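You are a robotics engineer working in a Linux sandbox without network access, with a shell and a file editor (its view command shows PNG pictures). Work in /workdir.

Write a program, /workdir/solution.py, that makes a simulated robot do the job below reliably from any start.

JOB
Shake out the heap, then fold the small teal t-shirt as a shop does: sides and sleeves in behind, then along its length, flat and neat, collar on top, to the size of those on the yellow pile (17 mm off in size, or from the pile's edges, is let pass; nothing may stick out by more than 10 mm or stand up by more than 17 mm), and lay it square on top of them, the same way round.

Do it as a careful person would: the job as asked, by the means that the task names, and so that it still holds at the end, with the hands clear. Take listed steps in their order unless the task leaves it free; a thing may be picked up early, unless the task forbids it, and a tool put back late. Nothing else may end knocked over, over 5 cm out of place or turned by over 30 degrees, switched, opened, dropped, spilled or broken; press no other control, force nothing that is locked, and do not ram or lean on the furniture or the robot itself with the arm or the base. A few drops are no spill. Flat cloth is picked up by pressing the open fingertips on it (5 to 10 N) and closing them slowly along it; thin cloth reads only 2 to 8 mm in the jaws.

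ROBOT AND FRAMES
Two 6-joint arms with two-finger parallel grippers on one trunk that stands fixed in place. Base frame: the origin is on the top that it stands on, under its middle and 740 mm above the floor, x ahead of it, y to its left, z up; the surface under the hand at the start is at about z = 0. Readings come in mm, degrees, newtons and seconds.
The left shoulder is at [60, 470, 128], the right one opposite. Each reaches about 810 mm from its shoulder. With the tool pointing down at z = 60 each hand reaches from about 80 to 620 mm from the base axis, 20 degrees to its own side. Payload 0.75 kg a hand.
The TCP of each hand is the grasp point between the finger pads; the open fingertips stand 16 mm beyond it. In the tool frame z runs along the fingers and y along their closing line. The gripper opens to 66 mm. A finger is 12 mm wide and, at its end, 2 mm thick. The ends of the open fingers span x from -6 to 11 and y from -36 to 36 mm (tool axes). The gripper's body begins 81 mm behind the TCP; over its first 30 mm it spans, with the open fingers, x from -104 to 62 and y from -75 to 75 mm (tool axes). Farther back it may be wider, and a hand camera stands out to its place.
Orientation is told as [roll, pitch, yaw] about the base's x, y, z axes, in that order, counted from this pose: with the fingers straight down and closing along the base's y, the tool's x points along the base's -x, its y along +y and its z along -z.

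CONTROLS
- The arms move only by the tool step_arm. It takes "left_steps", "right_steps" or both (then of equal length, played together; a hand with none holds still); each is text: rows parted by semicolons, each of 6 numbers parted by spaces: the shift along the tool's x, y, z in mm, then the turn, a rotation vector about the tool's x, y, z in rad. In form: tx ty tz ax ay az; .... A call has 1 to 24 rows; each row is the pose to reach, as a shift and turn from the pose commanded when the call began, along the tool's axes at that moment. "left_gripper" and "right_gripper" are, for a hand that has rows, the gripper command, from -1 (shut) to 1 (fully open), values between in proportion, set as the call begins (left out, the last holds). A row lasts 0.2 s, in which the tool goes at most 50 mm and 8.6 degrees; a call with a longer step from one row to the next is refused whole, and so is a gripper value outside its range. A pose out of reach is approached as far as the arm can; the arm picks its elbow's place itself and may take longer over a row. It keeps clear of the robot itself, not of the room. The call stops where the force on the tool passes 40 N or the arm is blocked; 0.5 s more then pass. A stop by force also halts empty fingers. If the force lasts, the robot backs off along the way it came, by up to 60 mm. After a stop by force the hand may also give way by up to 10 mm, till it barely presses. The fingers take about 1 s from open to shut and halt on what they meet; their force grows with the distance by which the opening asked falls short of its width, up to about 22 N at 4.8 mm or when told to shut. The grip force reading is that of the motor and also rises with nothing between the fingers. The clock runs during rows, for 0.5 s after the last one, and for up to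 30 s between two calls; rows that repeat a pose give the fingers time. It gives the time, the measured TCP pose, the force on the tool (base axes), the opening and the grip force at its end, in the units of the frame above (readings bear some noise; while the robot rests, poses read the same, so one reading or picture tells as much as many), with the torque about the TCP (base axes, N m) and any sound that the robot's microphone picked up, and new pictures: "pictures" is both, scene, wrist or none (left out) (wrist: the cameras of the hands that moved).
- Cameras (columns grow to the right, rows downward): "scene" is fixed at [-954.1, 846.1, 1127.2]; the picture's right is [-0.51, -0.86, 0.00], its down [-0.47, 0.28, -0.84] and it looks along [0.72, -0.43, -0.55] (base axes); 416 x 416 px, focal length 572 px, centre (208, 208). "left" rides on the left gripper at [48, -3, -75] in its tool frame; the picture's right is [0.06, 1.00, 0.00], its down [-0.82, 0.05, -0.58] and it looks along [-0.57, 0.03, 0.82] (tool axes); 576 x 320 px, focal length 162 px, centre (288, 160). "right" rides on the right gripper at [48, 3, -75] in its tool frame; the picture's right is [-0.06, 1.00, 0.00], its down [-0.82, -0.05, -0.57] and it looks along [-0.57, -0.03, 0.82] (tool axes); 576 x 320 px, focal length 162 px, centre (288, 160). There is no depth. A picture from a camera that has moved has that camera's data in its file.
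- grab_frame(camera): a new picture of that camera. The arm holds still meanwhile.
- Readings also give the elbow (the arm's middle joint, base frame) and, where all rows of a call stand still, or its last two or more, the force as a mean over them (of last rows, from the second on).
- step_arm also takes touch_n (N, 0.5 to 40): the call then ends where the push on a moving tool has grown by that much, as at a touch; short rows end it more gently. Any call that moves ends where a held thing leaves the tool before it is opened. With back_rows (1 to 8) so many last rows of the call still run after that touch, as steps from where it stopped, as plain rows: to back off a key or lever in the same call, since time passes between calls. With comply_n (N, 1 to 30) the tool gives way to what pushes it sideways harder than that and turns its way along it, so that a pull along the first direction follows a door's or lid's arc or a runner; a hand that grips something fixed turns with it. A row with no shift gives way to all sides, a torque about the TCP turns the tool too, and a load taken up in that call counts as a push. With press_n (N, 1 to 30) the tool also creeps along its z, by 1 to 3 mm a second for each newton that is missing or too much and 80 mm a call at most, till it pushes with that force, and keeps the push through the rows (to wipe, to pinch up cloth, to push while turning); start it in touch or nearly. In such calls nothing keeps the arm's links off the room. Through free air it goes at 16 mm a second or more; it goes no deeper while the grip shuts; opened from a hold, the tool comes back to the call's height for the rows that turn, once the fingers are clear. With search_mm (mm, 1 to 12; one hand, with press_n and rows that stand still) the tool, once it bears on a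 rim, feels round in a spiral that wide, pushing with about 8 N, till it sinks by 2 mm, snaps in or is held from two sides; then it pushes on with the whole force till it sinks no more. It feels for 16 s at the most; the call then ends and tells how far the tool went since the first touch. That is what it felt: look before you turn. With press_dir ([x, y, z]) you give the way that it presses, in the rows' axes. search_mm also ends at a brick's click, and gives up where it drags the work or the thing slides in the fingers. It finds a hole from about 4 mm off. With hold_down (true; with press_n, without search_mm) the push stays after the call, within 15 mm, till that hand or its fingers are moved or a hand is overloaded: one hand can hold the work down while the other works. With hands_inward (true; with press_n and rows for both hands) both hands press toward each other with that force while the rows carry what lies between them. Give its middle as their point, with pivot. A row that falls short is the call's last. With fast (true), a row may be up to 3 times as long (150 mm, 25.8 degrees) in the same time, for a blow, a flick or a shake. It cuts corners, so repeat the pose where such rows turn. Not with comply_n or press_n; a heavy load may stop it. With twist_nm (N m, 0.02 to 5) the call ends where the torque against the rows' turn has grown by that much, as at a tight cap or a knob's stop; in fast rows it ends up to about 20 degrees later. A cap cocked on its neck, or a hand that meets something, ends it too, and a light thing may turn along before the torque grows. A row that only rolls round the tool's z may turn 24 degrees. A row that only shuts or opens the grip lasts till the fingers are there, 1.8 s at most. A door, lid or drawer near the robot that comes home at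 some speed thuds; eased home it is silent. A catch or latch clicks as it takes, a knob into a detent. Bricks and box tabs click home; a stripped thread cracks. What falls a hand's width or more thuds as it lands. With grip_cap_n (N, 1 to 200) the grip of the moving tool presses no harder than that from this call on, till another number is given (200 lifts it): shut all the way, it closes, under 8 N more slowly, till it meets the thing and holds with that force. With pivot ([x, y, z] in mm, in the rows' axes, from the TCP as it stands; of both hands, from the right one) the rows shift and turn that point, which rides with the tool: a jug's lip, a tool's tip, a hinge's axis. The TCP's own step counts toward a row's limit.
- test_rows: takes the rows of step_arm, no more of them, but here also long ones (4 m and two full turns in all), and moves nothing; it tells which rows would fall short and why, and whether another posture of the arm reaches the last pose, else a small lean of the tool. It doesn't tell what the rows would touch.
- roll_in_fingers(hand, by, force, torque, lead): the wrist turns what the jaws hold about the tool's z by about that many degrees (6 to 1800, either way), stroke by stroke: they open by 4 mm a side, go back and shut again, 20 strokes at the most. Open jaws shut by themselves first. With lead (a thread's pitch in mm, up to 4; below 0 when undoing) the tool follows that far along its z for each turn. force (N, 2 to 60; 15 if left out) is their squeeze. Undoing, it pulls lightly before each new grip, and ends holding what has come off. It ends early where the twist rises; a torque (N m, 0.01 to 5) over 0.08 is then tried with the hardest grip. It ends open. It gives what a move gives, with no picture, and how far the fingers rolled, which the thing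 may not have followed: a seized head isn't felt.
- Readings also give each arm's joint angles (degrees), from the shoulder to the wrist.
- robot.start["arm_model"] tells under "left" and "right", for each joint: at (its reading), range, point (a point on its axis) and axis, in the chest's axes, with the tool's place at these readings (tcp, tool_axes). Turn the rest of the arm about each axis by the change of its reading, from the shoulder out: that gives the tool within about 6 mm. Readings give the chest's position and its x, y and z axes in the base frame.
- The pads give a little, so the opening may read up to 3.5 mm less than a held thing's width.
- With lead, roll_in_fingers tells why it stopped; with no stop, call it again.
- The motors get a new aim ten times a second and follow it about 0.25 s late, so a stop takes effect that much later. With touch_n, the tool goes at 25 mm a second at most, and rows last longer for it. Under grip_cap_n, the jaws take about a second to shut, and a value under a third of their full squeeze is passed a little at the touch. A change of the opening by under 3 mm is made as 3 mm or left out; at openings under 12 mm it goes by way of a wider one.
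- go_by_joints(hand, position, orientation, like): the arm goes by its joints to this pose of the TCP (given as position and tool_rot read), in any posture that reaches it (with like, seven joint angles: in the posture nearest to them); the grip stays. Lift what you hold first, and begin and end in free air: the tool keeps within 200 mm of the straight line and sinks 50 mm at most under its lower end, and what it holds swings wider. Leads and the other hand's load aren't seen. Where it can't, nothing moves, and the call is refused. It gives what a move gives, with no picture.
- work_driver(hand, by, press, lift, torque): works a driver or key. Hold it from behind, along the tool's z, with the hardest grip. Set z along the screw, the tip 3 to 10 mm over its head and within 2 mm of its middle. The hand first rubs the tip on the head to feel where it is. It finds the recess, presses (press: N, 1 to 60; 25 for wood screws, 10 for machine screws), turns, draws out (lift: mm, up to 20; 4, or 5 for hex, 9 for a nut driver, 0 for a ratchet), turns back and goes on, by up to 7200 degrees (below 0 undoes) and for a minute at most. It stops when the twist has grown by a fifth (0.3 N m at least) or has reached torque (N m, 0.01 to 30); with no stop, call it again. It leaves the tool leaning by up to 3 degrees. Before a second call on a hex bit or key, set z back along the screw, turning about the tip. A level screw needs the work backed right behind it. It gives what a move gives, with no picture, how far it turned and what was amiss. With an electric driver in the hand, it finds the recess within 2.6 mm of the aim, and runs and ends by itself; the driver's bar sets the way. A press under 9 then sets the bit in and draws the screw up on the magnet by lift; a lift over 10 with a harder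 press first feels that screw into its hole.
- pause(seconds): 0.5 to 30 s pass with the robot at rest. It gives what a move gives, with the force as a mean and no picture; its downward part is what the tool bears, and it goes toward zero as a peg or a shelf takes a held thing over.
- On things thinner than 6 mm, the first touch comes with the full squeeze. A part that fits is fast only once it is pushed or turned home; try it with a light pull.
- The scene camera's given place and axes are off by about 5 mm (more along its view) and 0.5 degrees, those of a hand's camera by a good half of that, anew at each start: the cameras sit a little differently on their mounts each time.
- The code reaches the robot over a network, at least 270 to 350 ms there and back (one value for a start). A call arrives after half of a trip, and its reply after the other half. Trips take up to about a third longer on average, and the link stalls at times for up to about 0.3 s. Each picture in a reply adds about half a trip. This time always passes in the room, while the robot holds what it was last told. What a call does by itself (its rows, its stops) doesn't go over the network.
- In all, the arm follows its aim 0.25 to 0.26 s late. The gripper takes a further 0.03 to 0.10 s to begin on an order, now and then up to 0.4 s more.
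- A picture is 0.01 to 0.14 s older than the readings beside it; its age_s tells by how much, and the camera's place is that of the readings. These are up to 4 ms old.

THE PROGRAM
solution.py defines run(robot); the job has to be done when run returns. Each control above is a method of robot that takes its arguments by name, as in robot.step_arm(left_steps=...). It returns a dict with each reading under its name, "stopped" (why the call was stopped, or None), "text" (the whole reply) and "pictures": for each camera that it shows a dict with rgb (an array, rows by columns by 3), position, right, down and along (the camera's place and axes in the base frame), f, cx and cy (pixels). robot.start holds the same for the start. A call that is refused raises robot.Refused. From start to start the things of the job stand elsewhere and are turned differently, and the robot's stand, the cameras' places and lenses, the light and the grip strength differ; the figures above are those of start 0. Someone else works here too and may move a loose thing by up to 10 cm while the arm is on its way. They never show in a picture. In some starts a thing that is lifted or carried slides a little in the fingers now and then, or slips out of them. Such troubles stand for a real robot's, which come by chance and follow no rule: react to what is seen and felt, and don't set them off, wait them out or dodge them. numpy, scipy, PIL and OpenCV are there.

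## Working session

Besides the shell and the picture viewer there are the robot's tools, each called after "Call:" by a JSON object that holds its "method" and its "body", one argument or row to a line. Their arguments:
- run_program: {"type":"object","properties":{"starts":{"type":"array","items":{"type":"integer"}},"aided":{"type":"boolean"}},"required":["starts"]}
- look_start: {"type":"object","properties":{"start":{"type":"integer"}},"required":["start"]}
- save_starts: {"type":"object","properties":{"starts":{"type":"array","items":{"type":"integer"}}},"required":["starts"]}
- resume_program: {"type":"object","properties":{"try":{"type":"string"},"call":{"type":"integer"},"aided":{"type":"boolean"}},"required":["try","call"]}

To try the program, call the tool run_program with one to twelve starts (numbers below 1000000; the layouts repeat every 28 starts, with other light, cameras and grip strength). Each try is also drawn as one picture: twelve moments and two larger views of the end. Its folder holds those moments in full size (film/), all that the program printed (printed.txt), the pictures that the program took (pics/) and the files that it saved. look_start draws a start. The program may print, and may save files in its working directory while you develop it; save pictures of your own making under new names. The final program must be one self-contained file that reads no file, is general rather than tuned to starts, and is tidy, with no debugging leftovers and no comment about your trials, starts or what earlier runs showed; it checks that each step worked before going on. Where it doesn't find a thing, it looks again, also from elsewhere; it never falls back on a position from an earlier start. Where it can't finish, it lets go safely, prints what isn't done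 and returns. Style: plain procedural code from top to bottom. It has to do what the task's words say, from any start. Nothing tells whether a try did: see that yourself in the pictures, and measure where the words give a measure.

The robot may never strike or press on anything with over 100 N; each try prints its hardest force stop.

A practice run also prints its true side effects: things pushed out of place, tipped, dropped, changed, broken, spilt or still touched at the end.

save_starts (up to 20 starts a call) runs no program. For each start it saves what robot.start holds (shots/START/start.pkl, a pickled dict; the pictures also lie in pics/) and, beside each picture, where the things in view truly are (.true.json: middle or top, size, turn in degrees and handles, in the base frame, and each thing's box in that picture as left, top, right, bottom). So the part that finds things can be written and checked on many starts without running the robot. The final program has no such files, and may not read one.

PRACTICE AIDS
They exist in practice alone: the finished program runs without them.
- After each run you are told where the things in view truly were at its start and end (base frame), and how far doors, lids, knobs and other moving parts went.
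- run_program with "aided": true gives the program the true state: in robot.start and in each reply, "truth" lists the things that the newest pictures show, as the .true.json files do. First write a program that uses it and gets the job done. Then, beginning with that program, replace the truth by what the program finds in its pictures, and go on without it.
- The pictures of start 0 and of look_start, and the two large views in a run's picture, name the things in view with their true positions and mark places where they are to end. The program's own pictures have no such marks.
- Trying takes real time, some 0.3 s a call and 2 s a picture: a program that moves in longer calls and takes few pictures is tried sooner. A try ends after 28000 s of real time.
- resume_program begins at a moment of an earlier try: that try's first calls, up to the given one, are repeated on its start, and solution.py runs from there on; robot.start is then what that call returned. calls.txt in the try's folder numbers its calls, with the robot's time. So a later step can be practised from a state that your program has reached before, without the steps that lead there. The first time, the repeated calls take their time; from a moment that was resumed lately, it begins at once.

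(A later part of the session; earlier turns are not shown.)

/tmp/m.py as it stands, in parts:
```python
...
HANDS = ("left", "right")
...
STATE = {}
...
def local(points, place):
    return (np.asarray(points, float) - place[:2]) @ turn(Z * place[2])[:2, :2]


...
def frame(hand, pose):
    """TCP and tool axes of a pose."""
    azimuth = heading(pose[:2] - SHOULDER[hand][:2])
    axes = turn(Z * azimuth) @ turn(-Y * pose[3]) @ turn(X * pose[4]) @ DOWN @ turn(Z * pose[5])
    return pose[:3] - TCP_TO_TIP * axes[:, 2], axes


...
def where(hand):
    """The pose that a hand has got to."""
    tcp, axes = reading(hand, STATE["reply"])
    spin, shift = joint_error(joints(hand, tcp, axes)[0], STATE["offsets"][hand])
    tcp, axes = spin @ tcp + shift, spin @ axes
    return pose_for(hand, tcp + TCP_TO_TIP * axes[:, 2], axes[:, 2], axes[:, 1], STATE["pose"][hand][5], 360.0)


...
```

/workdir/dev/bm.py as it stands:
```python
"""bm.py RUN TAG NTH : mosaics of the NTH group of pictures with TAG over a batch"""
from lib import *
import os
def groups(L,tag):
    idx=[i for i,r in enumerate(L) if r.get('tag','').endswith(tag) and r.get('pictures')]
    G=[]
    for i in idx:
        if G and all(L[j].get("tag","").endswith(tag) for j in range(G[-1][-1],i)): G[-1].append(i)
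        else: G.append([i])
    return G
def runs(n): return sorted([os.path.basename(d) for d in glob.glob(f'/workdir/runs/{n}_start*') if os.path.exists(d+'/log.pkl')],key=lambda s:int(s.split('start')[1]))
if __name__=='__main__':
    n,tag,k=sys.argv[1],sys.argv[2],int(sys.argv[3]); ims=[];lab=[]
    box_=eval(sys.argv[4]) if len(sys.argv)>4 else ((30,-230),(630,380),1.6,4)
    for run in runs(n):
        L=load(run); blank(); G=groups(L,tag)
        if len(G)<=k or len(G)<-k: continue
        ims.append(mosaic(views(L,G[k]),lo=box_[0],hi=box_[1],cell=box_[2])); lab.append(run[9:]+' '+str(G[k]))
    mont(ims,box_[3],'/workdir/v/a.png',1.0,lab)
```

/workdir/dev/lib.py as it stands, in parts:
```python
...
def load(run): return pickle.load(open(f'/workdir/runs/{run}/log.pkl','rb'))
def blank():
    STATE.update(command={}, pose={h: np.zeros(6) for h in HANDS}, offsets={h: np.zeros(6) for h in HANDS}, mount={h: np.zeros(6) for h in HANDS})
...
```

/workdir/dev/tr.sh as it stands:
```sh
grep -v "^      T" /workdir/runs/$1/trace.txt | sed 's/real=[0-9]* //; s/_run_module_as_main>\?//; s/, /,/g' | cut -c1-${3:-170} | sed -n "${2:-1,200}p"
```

```bash
cd /workdir/dev; python sv.py 025 1.5 0,16 4; cd ..; for s in 126 129 130 135; do echo == $s; grep -h "^crease\|^strip\|^hem held\|^piled\|^held\|^laid\|^patted\|MISSED\|STOP\|^aim" runs/025_start$s/trace.txt | sed 's/real=[0-9]* //; s/, /,/g; s/F\[[^]]*\]//g' | cut -c1-200 | tail -12; done
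```

```text
16
== 126
crease [-93,-94,-93,-91,-88,-84,-81,-72,-50,-43]
aim 100.0
crease [101,103,102,99,101,108,113,119,122,125]
crease [105,106,106,106,105,108,111,111,110,111]
crease [-97,-94,-92,-91,-86,-81,-81,-73,-52,-45]
strip [377.2,123.6,-17.8] [433.1,196.8]
hem held [193.3,12.5] 100.9 -6.3 end [-194.4,12.0]
piled [156.0,-165.1,0.4] [213.7,183.3] packet [270.7,157.6,-16.6] [223.1,203.1]
MISSED right
held [-57.0,4.4]
laid [122.3,-166.2,11.7] [186.7,223.8]
patted [122.3,-167.0,11.8] [187.2,223.6]
== 129
crease [-89,-86,-87,-87,-89,-92,-93,-100,-99,-96]
aim 95.4
crease [102,105,106,107,112,113,119,122,125,126]
crease [102,105,106,105,108,107,106,105,99,90]
crease [-89,-88,-89,-88,-89,-92,-97,-103,-99,-98]
strip [367.7,75.1,-20.8] [429.8,201.7]
hem held [190.8,-5.8] 130.7 1.3 end [-189.8,-5.3]
piled [132.7,-253.5,-8.5] [207.2,174.7] packet [265.8,115.2,-17.9] [219.4,211.1]
held [-63.2,-3.3]
[186] stack t=481.1 l:[144,-126,285,41,-18,13]  o4.1 g33 r:[122,-275,298,-6,12,-8]  o1.6 g33 STOP stopped in row 16 (right hand): the arm was blocked (upper arm on something outside); the commanded po
== 130
crease [-78,-76,-81,-82,-83,-87,-89,-93,-94,-93]
aim 100.9
crease [124,187,202,201,177,140,134,123,111,94]
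crease [103,110,107,108,110,110,122,127,116,96]
crease [-71,-74,-81,-83,-87,-89,-96,-97,-96,-95]
strip [375.5,87.9,-19.4] [417.9,211.5]
hem held [184.6,-6.5] 140.9 -1.7 end [-185.8,-9.0]
piled [170.8,-203.1,-12.5] [215.5,173.7] packet [268.1,122.2,-18.3] [221.3,217.9]
held [-71.3,-0.2]
[171] stack t=433.7 l:[113,-128,199,45,-13,13]  o2.8 g33 r:[84,-246,203,-5,-1,5]  o2.4 g33 STOP stopped in row 7 (right hand): the arm was blocked (upper arm on something outside); the commanded pose 
== 135
crease [-96,-94,-94,-82,-79,-77,-91,-91,-84,-77]
aim 95.9
crease [97,99,99,98,101,107,110,113,124,122]
crease [99,101,100,100,105,107,106,104,103,103]
crease [-94,-92,-91,-81,-79,-88,-91,-93,-84,-82]
strip [372.9,80.8,-20.3] [434.7,196.5]
hem held [195.6,4.4] 129.2 -1.2 end [-198.0,4.2]
piled [151.0,-181.3,-16.1] [215.6,173.7] packet [265.3,120.3,-20.1] [214.3,202.9]
held [-65.4,3.4]
[205] stack>look_at_pile t=516.1 r:[208,-281,211,-1,-1,-10]  o66.0 g0 STOP stopped in row 3 (right hand): the arm was blocked (upper arm on something outside); the commanded pose is now the measured o
```

View /workdir/v/a.png

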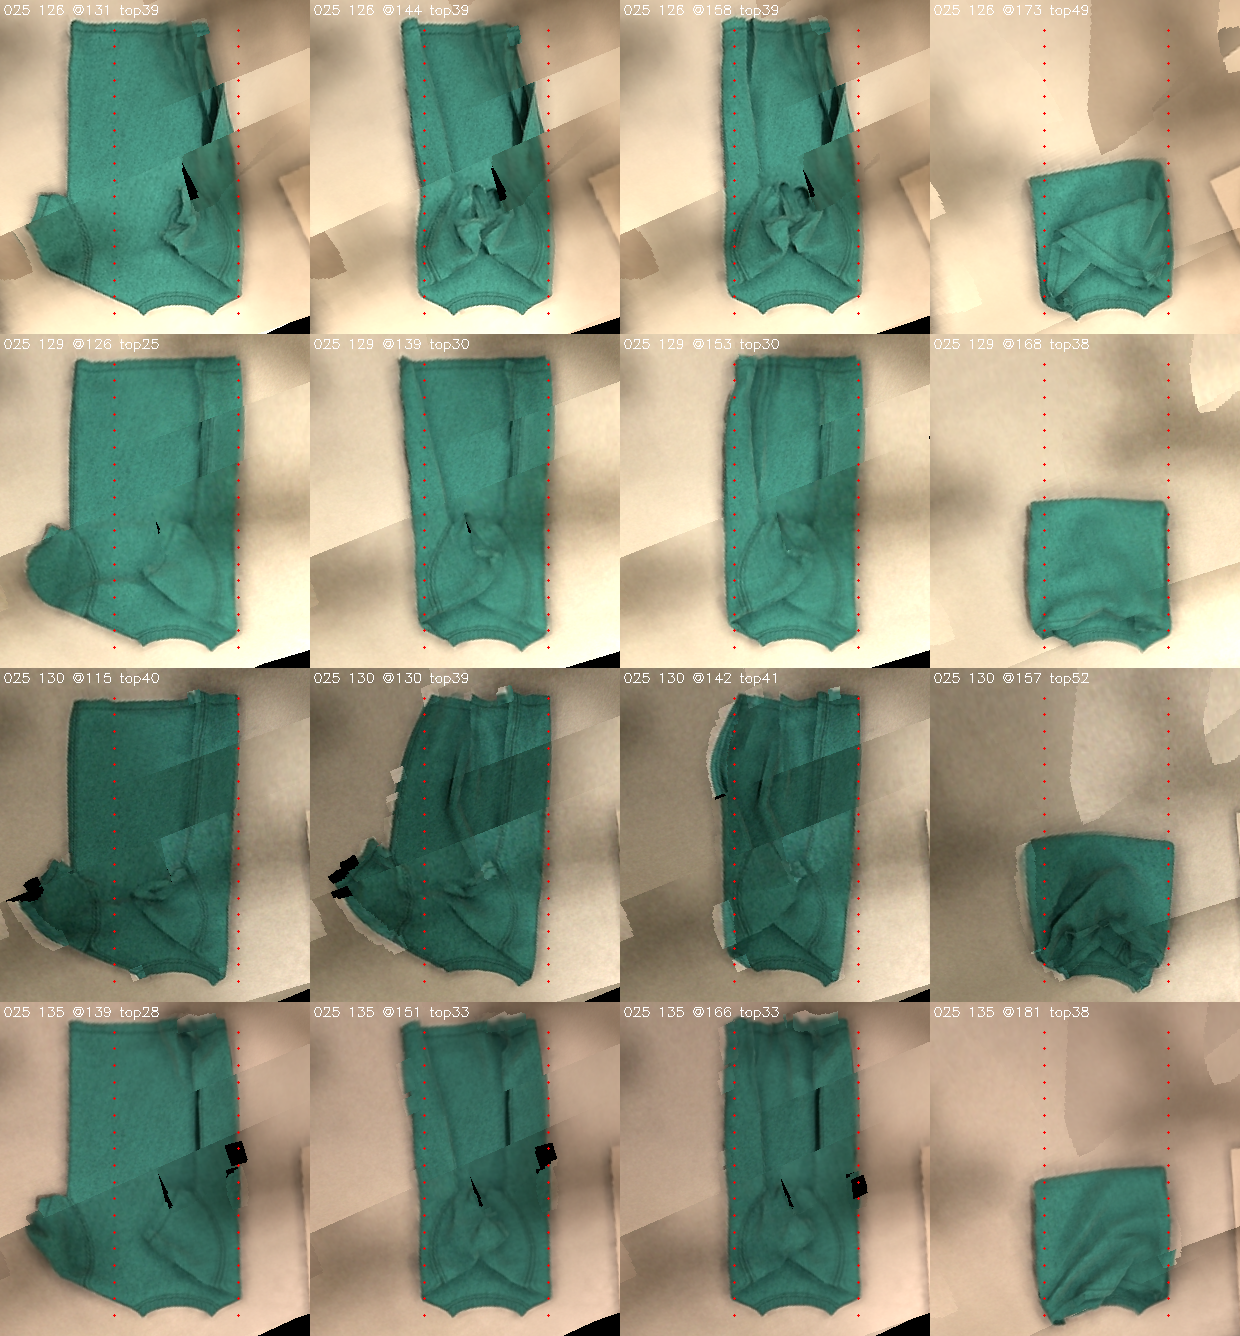

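```bash
cd /workdir/dev; cat > /tmp/a.py <<'E'
import sys; sys.path.insert(0,'/workdir/dev')
from bm import *
for run in runs('025')+runs('020'):
    L=load(run); blank()
    E=np.array([r['right_elbow'] for r in L if 'right_elbow' in r]); i=E[:,1].argmin()
    room=[l for l in open(f'../runs/{run}/trace.txt') if l.startswith('room')][0].strip()
    print(run,'min elbow',E[i],L[i].get('tag','')[-20:],room[-30:],[ (k,r['right_elbow'],r['right_joint angles'],r['right_contact_force']) for k,r in enumerate(L) if 'blocked' in (r.get('stopped') or '')])
L=load('025_start129'); print(L[186]['text'][:900])
E
python /tmp/a.py; ./tr.sh 025_start126 1,400 175 | grep -A40 "^piled" | grep -v "look_at\|let_go" | head -32; ./tr.sh 025_start135 1,400 175 | grep -A40 "^piled" | head -22
```

```text
025_start124 min elbow [  57.1 -473.1  434.1] learn_the_room .0, -53.5, 630.2, 793.8, -0.6] []
025_start125 min elbow [  55.1 -474.   434.1] learn_the_room .0, -58.8, 633.6, 788.3, -0.5] []
025_start126 min elbow [  57.  -518.1  430.1] stack>look_at_pile .7, -54.9, 631.5, 794.2, -0.6] []
025_start127 min elbow [  56. -473.  434.] learn_the_room 7, -101.3, 725.4, 745.4, -0.2] []
025_start128 min elbow [  55.  -474.1  433.9] learn_the_room .3, -104.7, 581.7, 744.6, 0.0] []
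025_start129 min elbow [  31.  -522.   428.2] stack .7, -109.2, 631.9, 740.3, 0.0] [(186, [31.0, -522.0, 428.2], [60.9, -22.4, 0.0, 97.3, 12.1, 111.8, -16.1], [-0.4, -2.4, -4.5])]
025_start130 min elbow [  54.8 -527.1  429. ] stack .8, -51.1, 633.5, 796.3, -0.2] [(171, [54.8, -527.1, 429.0], [84.6, -22.0, 0.0, 114.2, -0.5, 93.2, 1.8], [1.5, 1.2, -2.4])]
025_start131 min elbow [  55.2 -474.   434. ] learn_the_room .0, -57.7, 633.3, 791.1, -0.2] []
025_start132 min elbow [  55.9 -472.8  433.9] learn_the_room 9.8, -53.9, 633.9, 798.1, 0.2] []
025_start133 min elbow [  55.8 -472.9  434.3] learn_the_room .8, -101.5, 581.0, 746.5, 0.0] []
025_start134 min elbow [  56.9 -472.8  434.1] learn_the_room .2, -53.5, 631.3, 796.0, -0.2] []
025_start135 min elbow [  66. -513.  431.] stack 8.6, -47.8, 633.3, 800.7, 0.2] [(205, [26.9, -513.0, 429.1], [52.8, -21.4, 0.0, 112.3, -1.8, 92.2, -7.9], [1.0, 1.8, 2.4])]
020_start112 min elbow [  56.2 -473.   434. ] learn_the_room 9.3, -54.0, 631.6, 792.9, 0.0] []
020_start113 min elbow [  56.  -472.9  433.9] learn_the_room .6, -101.8, 596.2, 748.3, 0.2] []
020_start114 min elbow [  56.1 -474.1  434.1] learn_the_room .0, -100.2, 632.4, 749.4, 0.2] []
020_start115 min elbow [  54.9 -474.   434. ] learn_the_room .0, -51.9, 631.5, 796.0, -0.0] []
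020_start116 min elbow [  56.1 -473.9  434. ] learn_the_room 8.8, -49.7, 631.1, 796.6, 0.1] []
020_start117 min elbow [  57.1 -472.9  434.2] learn_the_room 9.2, -56.7, 582.2, 793.3, 0.1] []
020_start118 min elbow [  56.  -473.1  433.9] learn_the_room 9.5, -52.3, 634.6, 799.7, 0.1] []
020_start119 min elbow [  56.1 -472.9  434.1] learn_the_room .6, -51.8, 634.1, 798.7, -0.2] []
020_start120 min elbow [  56.  -473.1  434. ] learn_the_room 8.8, -97.9, 582.2, 751.2, 0.2] []
020_start121 min elbow [  56.1 -473.1  434. ] learn_the_room 4, -108.9, 581.5, 737.2, -0.3] []
020_start122 min elbow [  56.1 -473.9  434. ] learn_the_room 8, -107.2, 581.3, 740.1, -0.6] []
020_start123 min elbow [  57.1 -473.1  433.9] learn_the_room .6, -99.9, 581.0, 747.4, -0.0] []
t: 481.1
left_position: [149.5, -115.7, 297.6]
left_tool_rot: [-10.3, -43.7, -92.9]
left_contact_force: [3.6, -8.6, 2.1]
left_ft_torque: [-0.13, -0.05, 0.01]
left_opening: 4.1
left_gripper_force: 33.0
left_joint angles: [73.7, 24.3, 0.0, 53.7, 25.6, 65.1, -26.4]
left_elbow: [109.8, 300.0, 377.1]
right_position: [126.3, -271.0, 311.6]
right_tool_rot: [13.0, 2.8, 81.1]
right_contact_force: [-0.4, -2.4, -4.5]
right_ft_torque: [-0.17, -0.02, 0.03]
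right_opening: 1.6
right_gripper_force: 33.2
right_joint angles: [60.9, -22.4, 0.0, 97.3, 12.1, 111.8, -16.1]
right_elbow: [31.0, -522.0, 428.2]
left joints allow a turn about the tool's z of: [140.0, -200.0]
right joints allow a turn about the tool's z of: [190.0, -160.0]
the right upper arm leant on something, up to 30 N
chest position: [0.0, 0.0, 128.1]
chest axes: [[1.0, 0.0, 0.0], [0.0, 1.0, 0.0], [0.0, 0.0, 1.0]]
stops so far: 1
stopped in ro
piled [156.0,-165.1,0.4] [213.7,183.3] packet [270.7,157.6,-16.6] [223.1,203.1]
[178] stack>pinch t=427.9 l:[217,250,128,16,-9,50] F[0,0,4] o49.9 g0 r:[170,112,116,17,-20,-2] F[0,-9,-1] o49.9 g0 
[179] stack>pinch>nip t=429.8 l:[199,254,32,16,-9,50] F[2,0,4] o49.9 g0 r:[154,120,28,18,-20,-2] F[-1,2,2] o49.9 g0 
[180] stack>pinch>nip t=431.3 l:[199,250,10,17,-9,50] F[-2,2,14] o49.9 g0 r:[153,120,22,18,-21,-3] F[-3,-4,16] o49.1 g0 
[181] stack>pinch>nip t=432.8 l:[199,251,10,17,-9,50] F[0,-1,12] o49.9 g0 r:[153,120,22,19,-21,-3] F[1,2,10] o49.1 g0 
[182] stack>pinch>nip t=435.1 l:[216,246,12,17,-10,50] F[-4,0,12] o3.5 g33 r:[175,115,12,19,-20,-2] F[-2,-8,8] o0.0 g25 
MISSED right
[183] stack>pinch t=436.4 r:[177,109,16,17,-21,-3] F[0,-2,-3] o0.0 g25 
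[184] stack>pinch>nip t=437.6 r:[165,113,23,17,-21,-3] F[1,-2,5] o58.1 g0 
[185] stack>pinch>nip t=438.9 r:[151,120,24,18,-21,-2] F[0,-9,1] o62.0 g0 
[186] stack>pinch>nip t=440.3 r:[151,122,24,18,-21,-3] F[-2,-13,6] o62.0 g0 
[187] stack>pinch>nip t=441.8 r:[151,122,23,18,-20,-2] F[-3,-11,8] o62.0 g0 
[188] stack>pinch>nip t=443.3 r:[152,122,23,18,-20,-2] F[-4,-6,5] o62.4 g0 
[189] stack>pinch>nip t=444.8 r:[152,122,23,18,-20,-2] F[-7,3,9] o62.4 g1 
[190] stack>pinch>nip t=446.2 r:[152,121,23,18,-20,-1] F[-7,8,7] o62.8 g1 
[191] stack>pinch>nip t=448.7 r:[216,110,15,18,-20,-2] F[-2,-9,6] o2.3 g33 !!gaps -2 48 40 
[192] stack t=449.7 l:[217,246,13,17,-10,50] F[-2,0,8] o3.5 g33 r:[217,110,15,19,-21,-2] F[-2,-5,5] o2.3 g33 !!gaps -2 47 41 
held [-57.0,4.4]
[193] stack t=453.7 l:[380,201,298,14,-29,63] F[-6,2,-4] o2.7 g33 r:[341,73,275,39,-1,-9] F[2,3,-2] o2.3 g33 
[194] stack t=460.4 l:[50,-100,250,47,-7,0] F[0,6,-1] o2.7 g33 r:[49,-236,254,-4,11,2] F[0,4,2] o2.3 g33 
[195] stack t=464.7 l:[205,-99,73,45,-18,11] F[-1,3,2] o2.7 g33 r:[207,-237,78,-6,9,-33] F[-1,0,3] o2.3 g33 
[196] stack t=465.8 l:[205,-99,73,45,-18,11] F[-1,4,2] o2.7 g33 r:[207,-237,78,-6,9,-33] F[0,0,3] o2.3 g33 
[200] stack t=475.4 l:[328,400,281,0,0,0] F[-4,2,-4] o21.8 g0 
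laid [122.3,-166.2,11.7] [186.7,223.8]
[203] stereo_views t=483.5 r:[94,-163,204,-1,-1,84] F[1,7,2] o65.9 g0 
[204] stereo_views t=485.8 r:[243,-167,208,0,-1,59] F[-2,-5,-4] o65.9 g0 
[205] stereo_views t=489.8 r:[185,-233,207,-1,-1,-28] F[2,6,2] o65.9 g0 
[206] stereo_views t=492.1 r:[183,-97,206,-1,-1,-18] F[-1,-6,-4] o65.9 g0 
[207] pat t=493.7 r:[224,-95,126,0,-1,-24] F[0,0,3] o35.9 g0 
[208] pat t=495.0 r:[224,-94,86,0,-1,-24] F[0,1,3] o35.9 g0 
[209] pat t=497.1 r:[224,-94,68,0,-1,-24] F[0,1,4] o35.9 g0 
[210] pat t=498.3 r:[224,-96,113,-2,-1,-24] F[0,1,-3] o35.9 g0 
piled [151.0,-181.3,-16.1] [215.6,173.7] packet [265.3,120.3,-20.1] [214.3,202.9]
[186] stack>pinch t=472.6 l:[194,228,122,18,9,65] F[0,0,2] o49.7 g0 r:[171,79,118,22,-25,8] F[0,-7,0] o49.7 g0 
[187] stack>pinch>nip t=474.4 l:[180,236,32,18,9,66] F[0,-1,3] o49.7 g0 r:[158,92,30,23,-24,8] F[0,2,2] o49.7 g0 
[188] stack>pinch>nip t=475.9 l:[180,234,13,18,9,66] F[1,0,4] o49.7 g0 r:[156,90,12,24,-24,8] F[-1,1,7] o49.5 g0 
[189] stack>pinch>nip t=477.4 l:[183,234,10,18,9,66] F[-6,10,17] o50.2 g1 r:[156,90,12,24,-24,8] F[-1,0,10] o49.1 g0 
[190] stack>pinch>nip t=478.9 l:[187,236,10,18,9,65] F[0,2,-1] o49.7 g0 r:[156,90,13,24,-25,8] F[-1,4,8] o49.5 g0 
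[191] stack>pinch>nip t=480.4 l:[187,236,10,18,9,65] F[-8,10,14] o50.2 g2 r:[156,90,13,24,-25,8] F[-3,4,7] o49.7 g0 
[192] stack>pinch>nip t=481.9 l:[187,236,10,18,9,65] F[-2,2,0] o49.9 g0 r:[156,90,13,24,-24,8] F[-5,8,8] o49.9 g1 
[193] stack>pinch>nip t=483.4 l:[187,235,10,18,9,65] F[-8,12,20] o50.6 g3 r:[156,90,13,25,-24,9] F[-6,10,7] o50.4 g2 
[194] stack>pinch>nip t=485.8 l:[208,220,7,18,9,66] F[-3,3,6] o3.3 g33 r:[200,73,9,24,-24,7] F[-1,4,8] o4.2 g33 
[195] stack t=486.8 l:[209,219,7,18,9,65] F[-2,4,5] o3.3 g33 r:[201,72,10,24,-25,8] F[-1,-2,6] o4.2 g33 
held [-65.4,3.4]
[196] stack t=491.0 l:[368,169,296,6,-14,65] F[-6,5,-6] o3.3 g33 r:[326,25,295,29,2,-7] F[-5,-9,-6] o3.7 g33 
[197] stack t=497.2 l:[67,-84,246,37,-10,14] F[0,-9,3] o3.3 g33 r:[28,-224,258,-1,-1,23] F[0,3,2] o3.7 g33 
[198] stack t=501.6 l:[222,-119,67,34,-19,26] F[-3,8,1] o3.3 g33 r:[185,-268,76,0,-1,-16] F[0,2,3] o3.7 g33 
[199] stack>settle t=502.9 l:[226,-131,75,34,-19,26] F[-4,9,0] o3.3 g33 r:[187,-272,74,0,-1,-16] F[1,4,2] o3.7 g33 
[200] stack t=504.0 l:[227,-131,74,34,-19,26] F[-5,10,-1] o3.3 g33 r:[187,-272,74,0,-1,-16] F[1,4,2] o3.7 g33 
[201] stack>let_go t=506.4 l:[227,-131,75,34,-19,26] F[-3,5,0] o22.2 g0 r:[186,-272,74,0,-1,-16] F[-2,-2,-1] o21.8 g0 
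[202] stack>let_go t=507.9 l:[255,-139,84,34,-20,27] F[-6,10,-1] o22.2 g0 r:[214,-283,81,0,-1,-23] F[-3,-3,-2] o21.8 g0 
[203] stack>let_go t=509.5 l:[256,-146,192,38,-20,25] F[0,1,-3] o22.2 g0 r:[214,-283,202,-1,-1,-23] F[0,1,-3] o21.8 g0 
[204] stack t=514.5 l:[323,405,277,0,0,1] F[-4,2,-5] o22.2 g0 
[205] stack>look_at_pile t=516.1 r:[208,-281,211,-1,-1,-10] F[1,2,2] o66.0 g0 STOP stopped in row 3 (right hand): the arm was blocked (upper arm on something outside); the com
```

View /workdir/runs/025_start135/film.png

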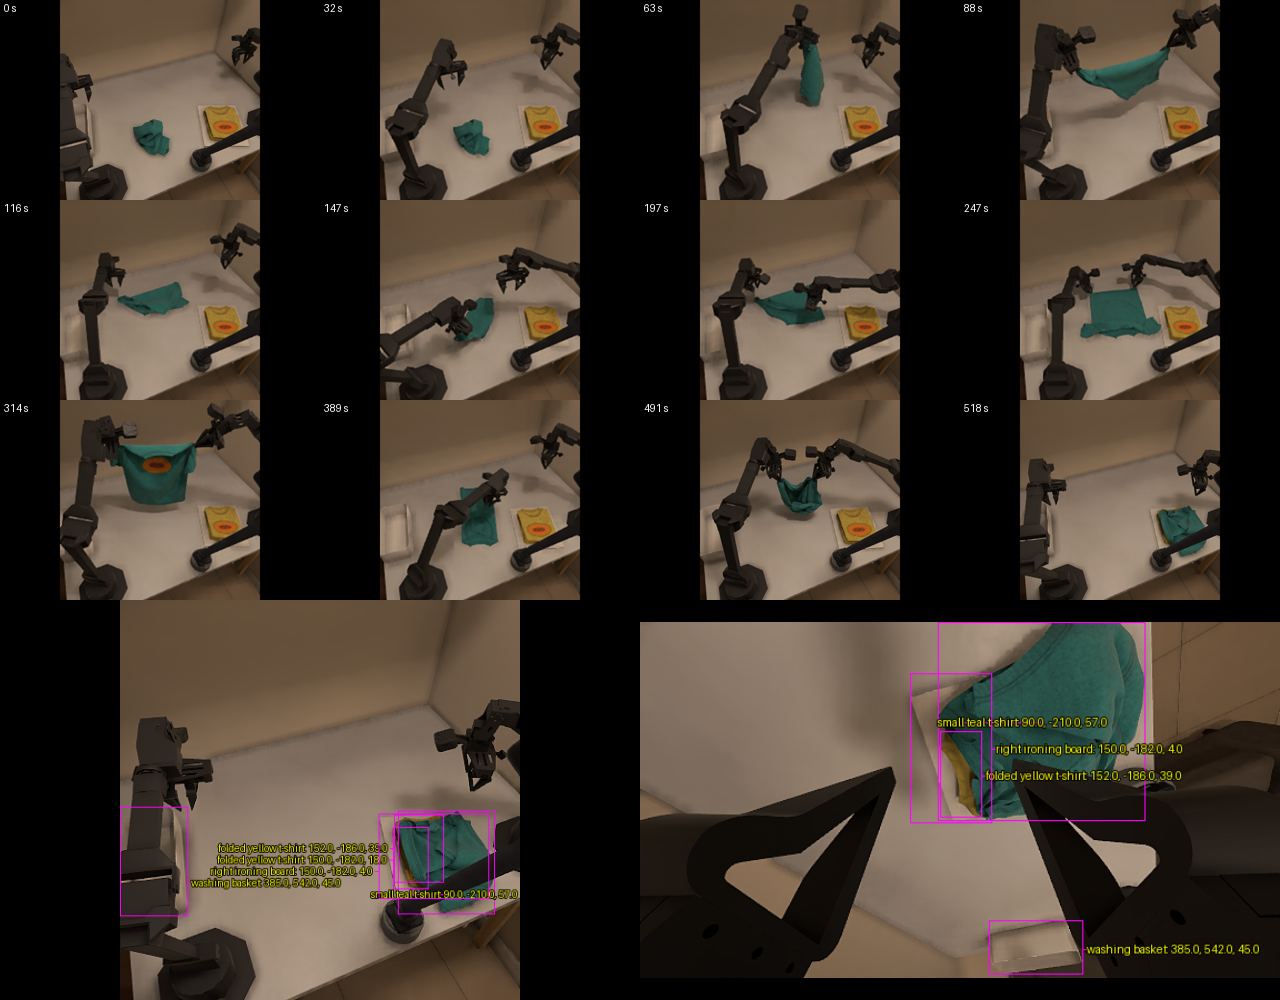

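```bash
cd /workdir/dev; cat > fz.py <<'E'
"""fz.py RUNDIR a b : finger tips (shirt frame if READY) for calls a..b"""
from bm import *
def show(run,a,b):
  L=load(run); blank()
  R=[l for l in open(f'../runs/{run}/trace.txt') if l.startswith('READY')]
  place=np.array(eval(R[-1][6:])) if R else np.zeros(3)
  for i,r in enumerate(L):
    if a<=i<=b and 'offsets' in r:
        STATE['reply']=r; STATE['offsets']=r['offsets']; out=[]
        for h in HANDS:
            if h+'_steps' in r['args']:
                STATE['pose'][h]=np.zeros(6); p=where(h); ax=frame(h,p)[1]; w=r[h+'_opening']/2+1
                f=[p[:3]+s*w*ax[:,1] for s in(1,-1)]
                out.append(h[0]+' '+' '.join(str(np.r_[local(q[:2],place),q[2]].round().astype(int).tolist()).replace(' ','') for q in f)+' c%.0f Fz%.0f o%.1f'%(abs(ax[2,0])*6,r[h+'_contact_force'][2],r[h+'_opening']))
        print(i,r['tag'][-12:],*out)
if __name__=='__main__': show(sys.argv[1],int(sys.argv[2]),int(sys.argv[3]))
E
python fz.py 025_start129 156 167;python fz.py 025_start129 174 185; cat > /tmp/a.py <<'E'
import sys; sys.path.insert(0,'/workdir/dev')
from bm import *
for run in runs('025'):
    L=load(run); last=None; li=0
    for i,r in enumerate(L):
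        for t in r.get('truth') or []:
            if 'board' in t['name'] and (r.get('pictures')):
                c=np.array(t['centre'][:2])
                if last is not None and np.linalg.norm(c-last)>3:
                    print(run[9:],li,i,(c-last),sorted({'>'.join(L[k]['tag'].split('>')[-4:-2]) for k in range(li+1,i) if 'nip' in L[k]['tag']}))
                last=c; li=i
E
python /tmp/a.py
```

```text
156 th>pinch>nip l [454,78,25] [411,63,19] c4 Fz1 o44.0 r [414,-69,26] [459,-76,22] c2 Fz0 o44.0
157 th>pinch>nip l [461,77,15] [418,62,9] c4 Fz4 o44.1 r [416,-69,11] [462,-76,7] c2 Fz2 o44.0
158 th>pinch>nip l [460,77,14] [417,62,9] c4 Fz7 o43.6 r [417,-68,11] [462,-75,7] c2 Fz11 o43.6
159 th>pinch>nip l [454,78,15] [412,63,9] c4 Fz8 o43.5 r [417,-68,10] [462,-75,6] c2 Fz8 o44.0
160 th>pinch>nip l [454,78,15] [412,63,9] c4 Fz10 o43.6 r [414,-70,10] [460,-76,7] c2 Fz8 o44.3
161 th>pinch>nip l [416,62,10] [412,61,9] c4 Fz9 o2.3 r [410,-69,10] [415,-69,10] c2 Fz9 o2.6
162 fold_length l [39,75,29] [35,76,29] c2 Fz3 o2.1 r [30,-53,29] [34,-54,29] c2 Fz3 o2.5
163 ength>settle l [36,75,29] [32,75,29] c2 Fz-2 o2.1 r [29,-56,26] [33,-57,26] c2 Fz1 o2.5
164 ength>settle l [35,75,30] [31,75,30] c2 Fz-4 o2.1 r [28,-59,25] [33,-59,25] c2 Fz-2 o2.5
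165 ength>let_go l [45,75,31] [21,76,31] c2 Fz-3 o22.1 r [18,-60,25] [41,-61,25] c2 Fz-4 o21.4
166 ength>let_go l [25,72,43] [1,73,43] c2 Fz-2 o22.1 r [-9,-60,36] [14,-61,36] c2 Fz-2 o21.4
167 ength>let_go l [21,74,162] [-4,75,162] c2 Fz-3 o22.1 r [-8,-57,151] [15,-58,151] c2 Fz-4 o21.4
174 look_at_pile r [107,-316,282] [130,-380,284] c0 Fz-4 o66.0
175 stack>pinch l [63,88,128] [12,85,123] c2 Fz3 o49.6 r [5,-67,110] [53,-72,127] c2 Fz-2 o50.0
176 ck>pinch>nip l [45,86,31] [-6,86,25] c2 Fz2 o49.6 r [-12,-62,24] [37,-65,42] c2 Fz2 o50.0
177 ck>pinch>nip l [47,84,11] [-5,84,5] c2 Fz15 o49.7 r [-14,-64,13] [34,-66,30] c2 Fz16 o48.7
178 ck>pinch>nip l [46,84,11] [-5,84,5] c2 Fz6 o49.6 r [-13,-64,13] [35,-67,30] c2 Fz9 o49.3
179 ck>pinch>nip l [47,84,11] [-4,84,5] c2 Fz9 o49.5 r [-13,-64,13] [35,-67,30] c2 Fz8 o49.7
180 ck>pinch>nip l [49,84,11] [-2,84,5] c2 Fz6 o49.4 r [-13,-64,13] [35,-68,30] c2 Fz8 o49.8
181 ck>pinch>nip l [50,84,11] [-2,84,5] c2 Fz10 o49.5 r [-13,-64,13] [36,-68,30] c2 Fz8 o50.2
182 ck>pinch>nip l [50,84,11] [-1,84,5] c2 Fz7 o49.4 r [-13,-64,12] [36,-68,30] c2 Fz7 o50.4
183 ck>pinch>nip l [51,84,11] [45,84,10] c2 Fz8 o4.3 r [50,-68,17] [54,-68,18] c2 Fz9 o2.2
184 stack l [51,84,11] [45,84,10] c2 Fz7 o4.3 r [50,-68,17] [54,-69,18] c2 Fz7 o2.2
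185 stack l [203,90,296] [197,90,296] c2 Fz-6 o4.2 r [202,-63,294] [206,-63,294] c3 Fz-6 o2.0
124 115 127 [-1. 20.] ['open_out>pinch_end']
126 110 131 [ 6. 39.] ['fold_right>turn_over']
128 89 98 [ 6. 27.] ['fold_right>turn_over']
130 102 115 [ 3. 26.] ['fold_right>turn_over']
131 113 127 [-7. 44.] ['fold_right>turn_over']
132 56 72 [13.  5.] ['lay_better>lay_by_hem']
135 125 139 [-1. 44.] ['fold_right>turn_over']
```

```bash
cd /workdir/dev; ./tr.sh 025_start129 1,400 175 | grep -A13 "^piled"; cat rv.py; python rv.py 025_start129 184:l 184:r 185:l 185:r 168:l 168:r
```

```text
piled [132.7,-253.5,-8.5] [207.2,174.7] packet [265.8,115.2,-17.9] [219.4,211.1]
[175] stack>pinch t=456.9 l:[219,210,126,17,-9,47] F[0,-1,3] o49.6 g0 r:[159,65,118,14,-23,8] F[0,-9,-2] o50.0 g0 
[176] stack>pinch>nip t=458.9 l:[201,216,28,17,-9,47] F[1,0,2] o49.6 g0 r:[146,76,33,15,-23,7] F[1,1,2] o50.0 g0 
[177] stack>pinch>nip t=460.4 l:[202,213,8,17,-9,48] F[-1,4,15] o49.7 g0 r:[143,76,21,15,-23,6] F[-1,-4,16] o48.7 g0 
[178] stack>pinch>nip t=461.9 l:[202,213,8,17,-9,48] F[-1,3,6] o49.6 g0 r:[144,75,22,16,-23,7] F[0,3,9] o49.3 g0 
[179] stack>pinch>nip t=463.4 l:[203,213,8,17,-9,48] F[-3,4,9] o49.5 g0 r:[144,75,22,16,-23,8] F[-1,9,8] o49.7 g0 
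[180] stack>pinch>nip t=464.9 l:[204,212,8,17,-9,48] F[-3,2,6] o49.4 g0 r:[144,75,21,16,-23,8] F[-2,10,8] o49.8 g0 
[181] stack>pinch>nip t=466.4 l:[205,212,8,17,-9,48] F[-5,5,10] o49.5 g0 r:[144,75,21,16,-23,8] F[-4,11,8] o50.2 g0 
[182] stack>pinch>nip t=468.0 l:[205,212,8,17,-9,48] F[-3,2,7] o49.4 g0 r:[144,74,21,16,-23,8] F[-6,12,7] o50.4 g2 
[183] stack>pinch>nip t=470.3 l:[227,204,10,17,-10,47] F[-4,2,8] o4.3 g33 r:[182,59,17,16,-23,7] F[-2,7,9] o2.2 g33 
[184] stack t=471.5 l:[228,204,11,17,-10,47] F[-4,2,7] o4.3 g33 r:[182,59,18,16,-23,7] F[-3,2,7] o2.2 g33 
held [-63.2,-3.3]
[185] stack t=475.6 l:[373,160,296,7,-14,62] F[-5,5,-6] o4.2 g33 r:[326,14,294,29,4,-10] F[-5,-8,-6] o2.0 g32 
[186] stack t=481.1 l:[144,-126,285,41,-18,13] F[4,-9,2] o4.1 g33 r:[122,-275,298,-6,12,-8] F[0,-2,-4] o1.6 g33 STOP stopped in row 16 (right hand): the arm was blocked (upper
"""rv.py RUNDIR call:cam ... raw pictures"""
from bm import *
L=load(sys.argv[1]); ims=[];lab=[]
for s in sys.argv[2:]:
    c,h=s.split(':'); h={'l':'left','r':'right','s':'scene'}[h]
    im=np.clip(bgr(L[int(c)]['pictures'][h])*1.4,0,255).astype(np.uint8)
    t=colours(L[int(c)]['pictures'][h]['rgb'])['teal']; t=largest(t); r,k=np.nonzero(t)
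    cy,cx=int((r.min()+r.max())/2),int((k.min()+k.max())/2); R=max(40,int(max(np.ptp(r)/.75,np.ptp(k))*0.58))
    M=np.float32([[200/R,0,200-200/R*cx],[0,200/R,150-200/R*cy]])
    ims.append(cv2.warpAffine(im,M,(400,300),flags=cv2.INTER_CUBIC)); lab.append(s)
mont(ims,4,'/workdir/v/a.png',1.0,lab)
```

View /workdir/v/a.png

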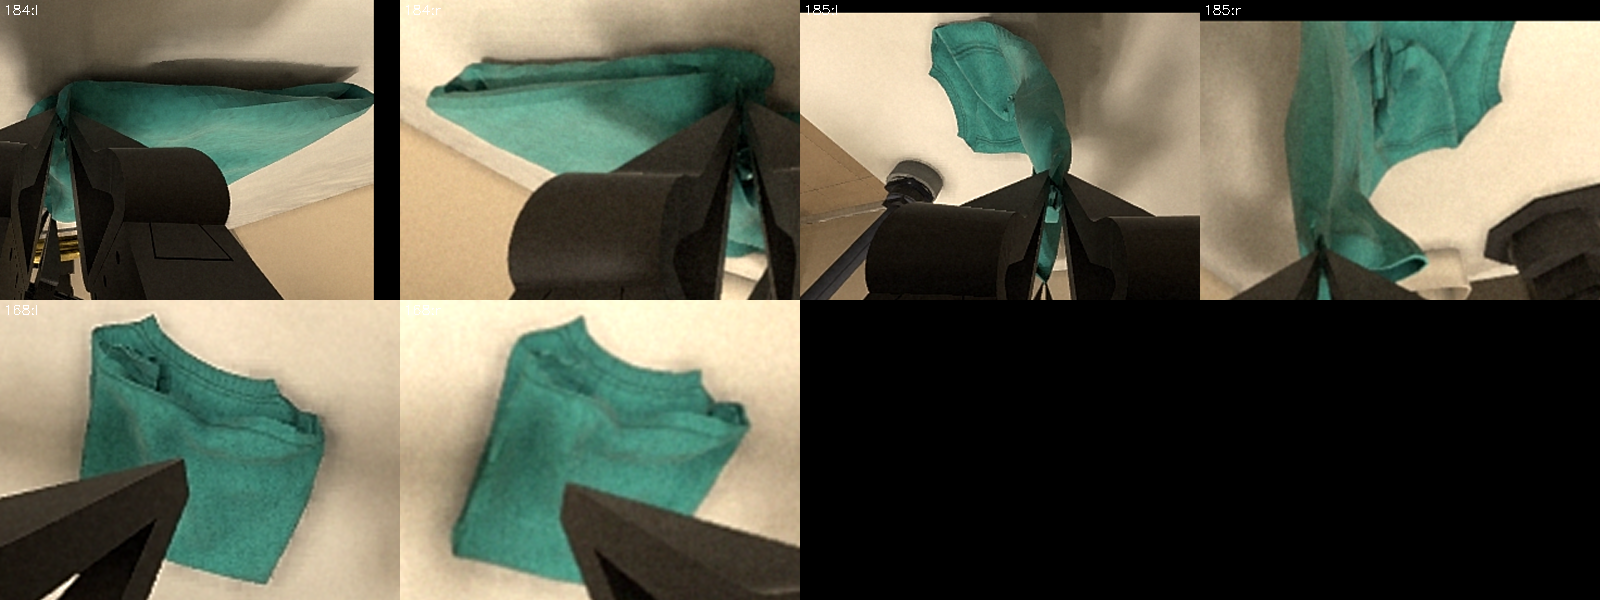

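```bash
cd /workdir && wc -l src/*.py dev/*.py
```

```text
   255 src/a_core.py
   234 src/b_see.py
   222 src/c_hands.py
   203 src/d_survey.py
   198 src/e_spread.py
   149 src/f_fold.py
    71 src/z_dev.py
    20 dev/aft2.py
    17 dev/after.py
   135 dev/base.py
    19 dev/bm.py
    44 dev/cal.py
     6 dev/cal0.py
    81 dev/cal2.py
    18 dev/calchk.py
    17 dev/dryA.py
    23 dev/dryF.py
    15 dev/e1.py
    23 dev/e2.py
    12 dev/e3.py
    18 dev/e4.py
    22 dev/ev.py
    49 dev/fake.py
     8 dev/fv.py
    16 dev/fz.py
    25 dev/lag.py
    37 dev/lib.py
    15 dev/mont.py
    11 dev/mos.py
    24 dev/pinches.py
    17 dev/pv.py
    13 dev/r1.py
    11 dev/rv.py
    23 dev/seq.py
    27 dev/sv.py
    32 dev/t1.py
    22 dev/t2.py
    16 dev/t3.py
    18 dev/t4.py
    15 dev/t5.py
    31 dev/vw.py
    23 dev/x1.py
    22 dev/x2.py
     6 dev/x3.py
     7 dev/x4.py
    22 dev/x5.py
     5 dev/x6.py
    23 dev/x7.py
     9 dev/x8.py
    26 dev/x9.py
    44 dev/xlib.py
  2399 total
```

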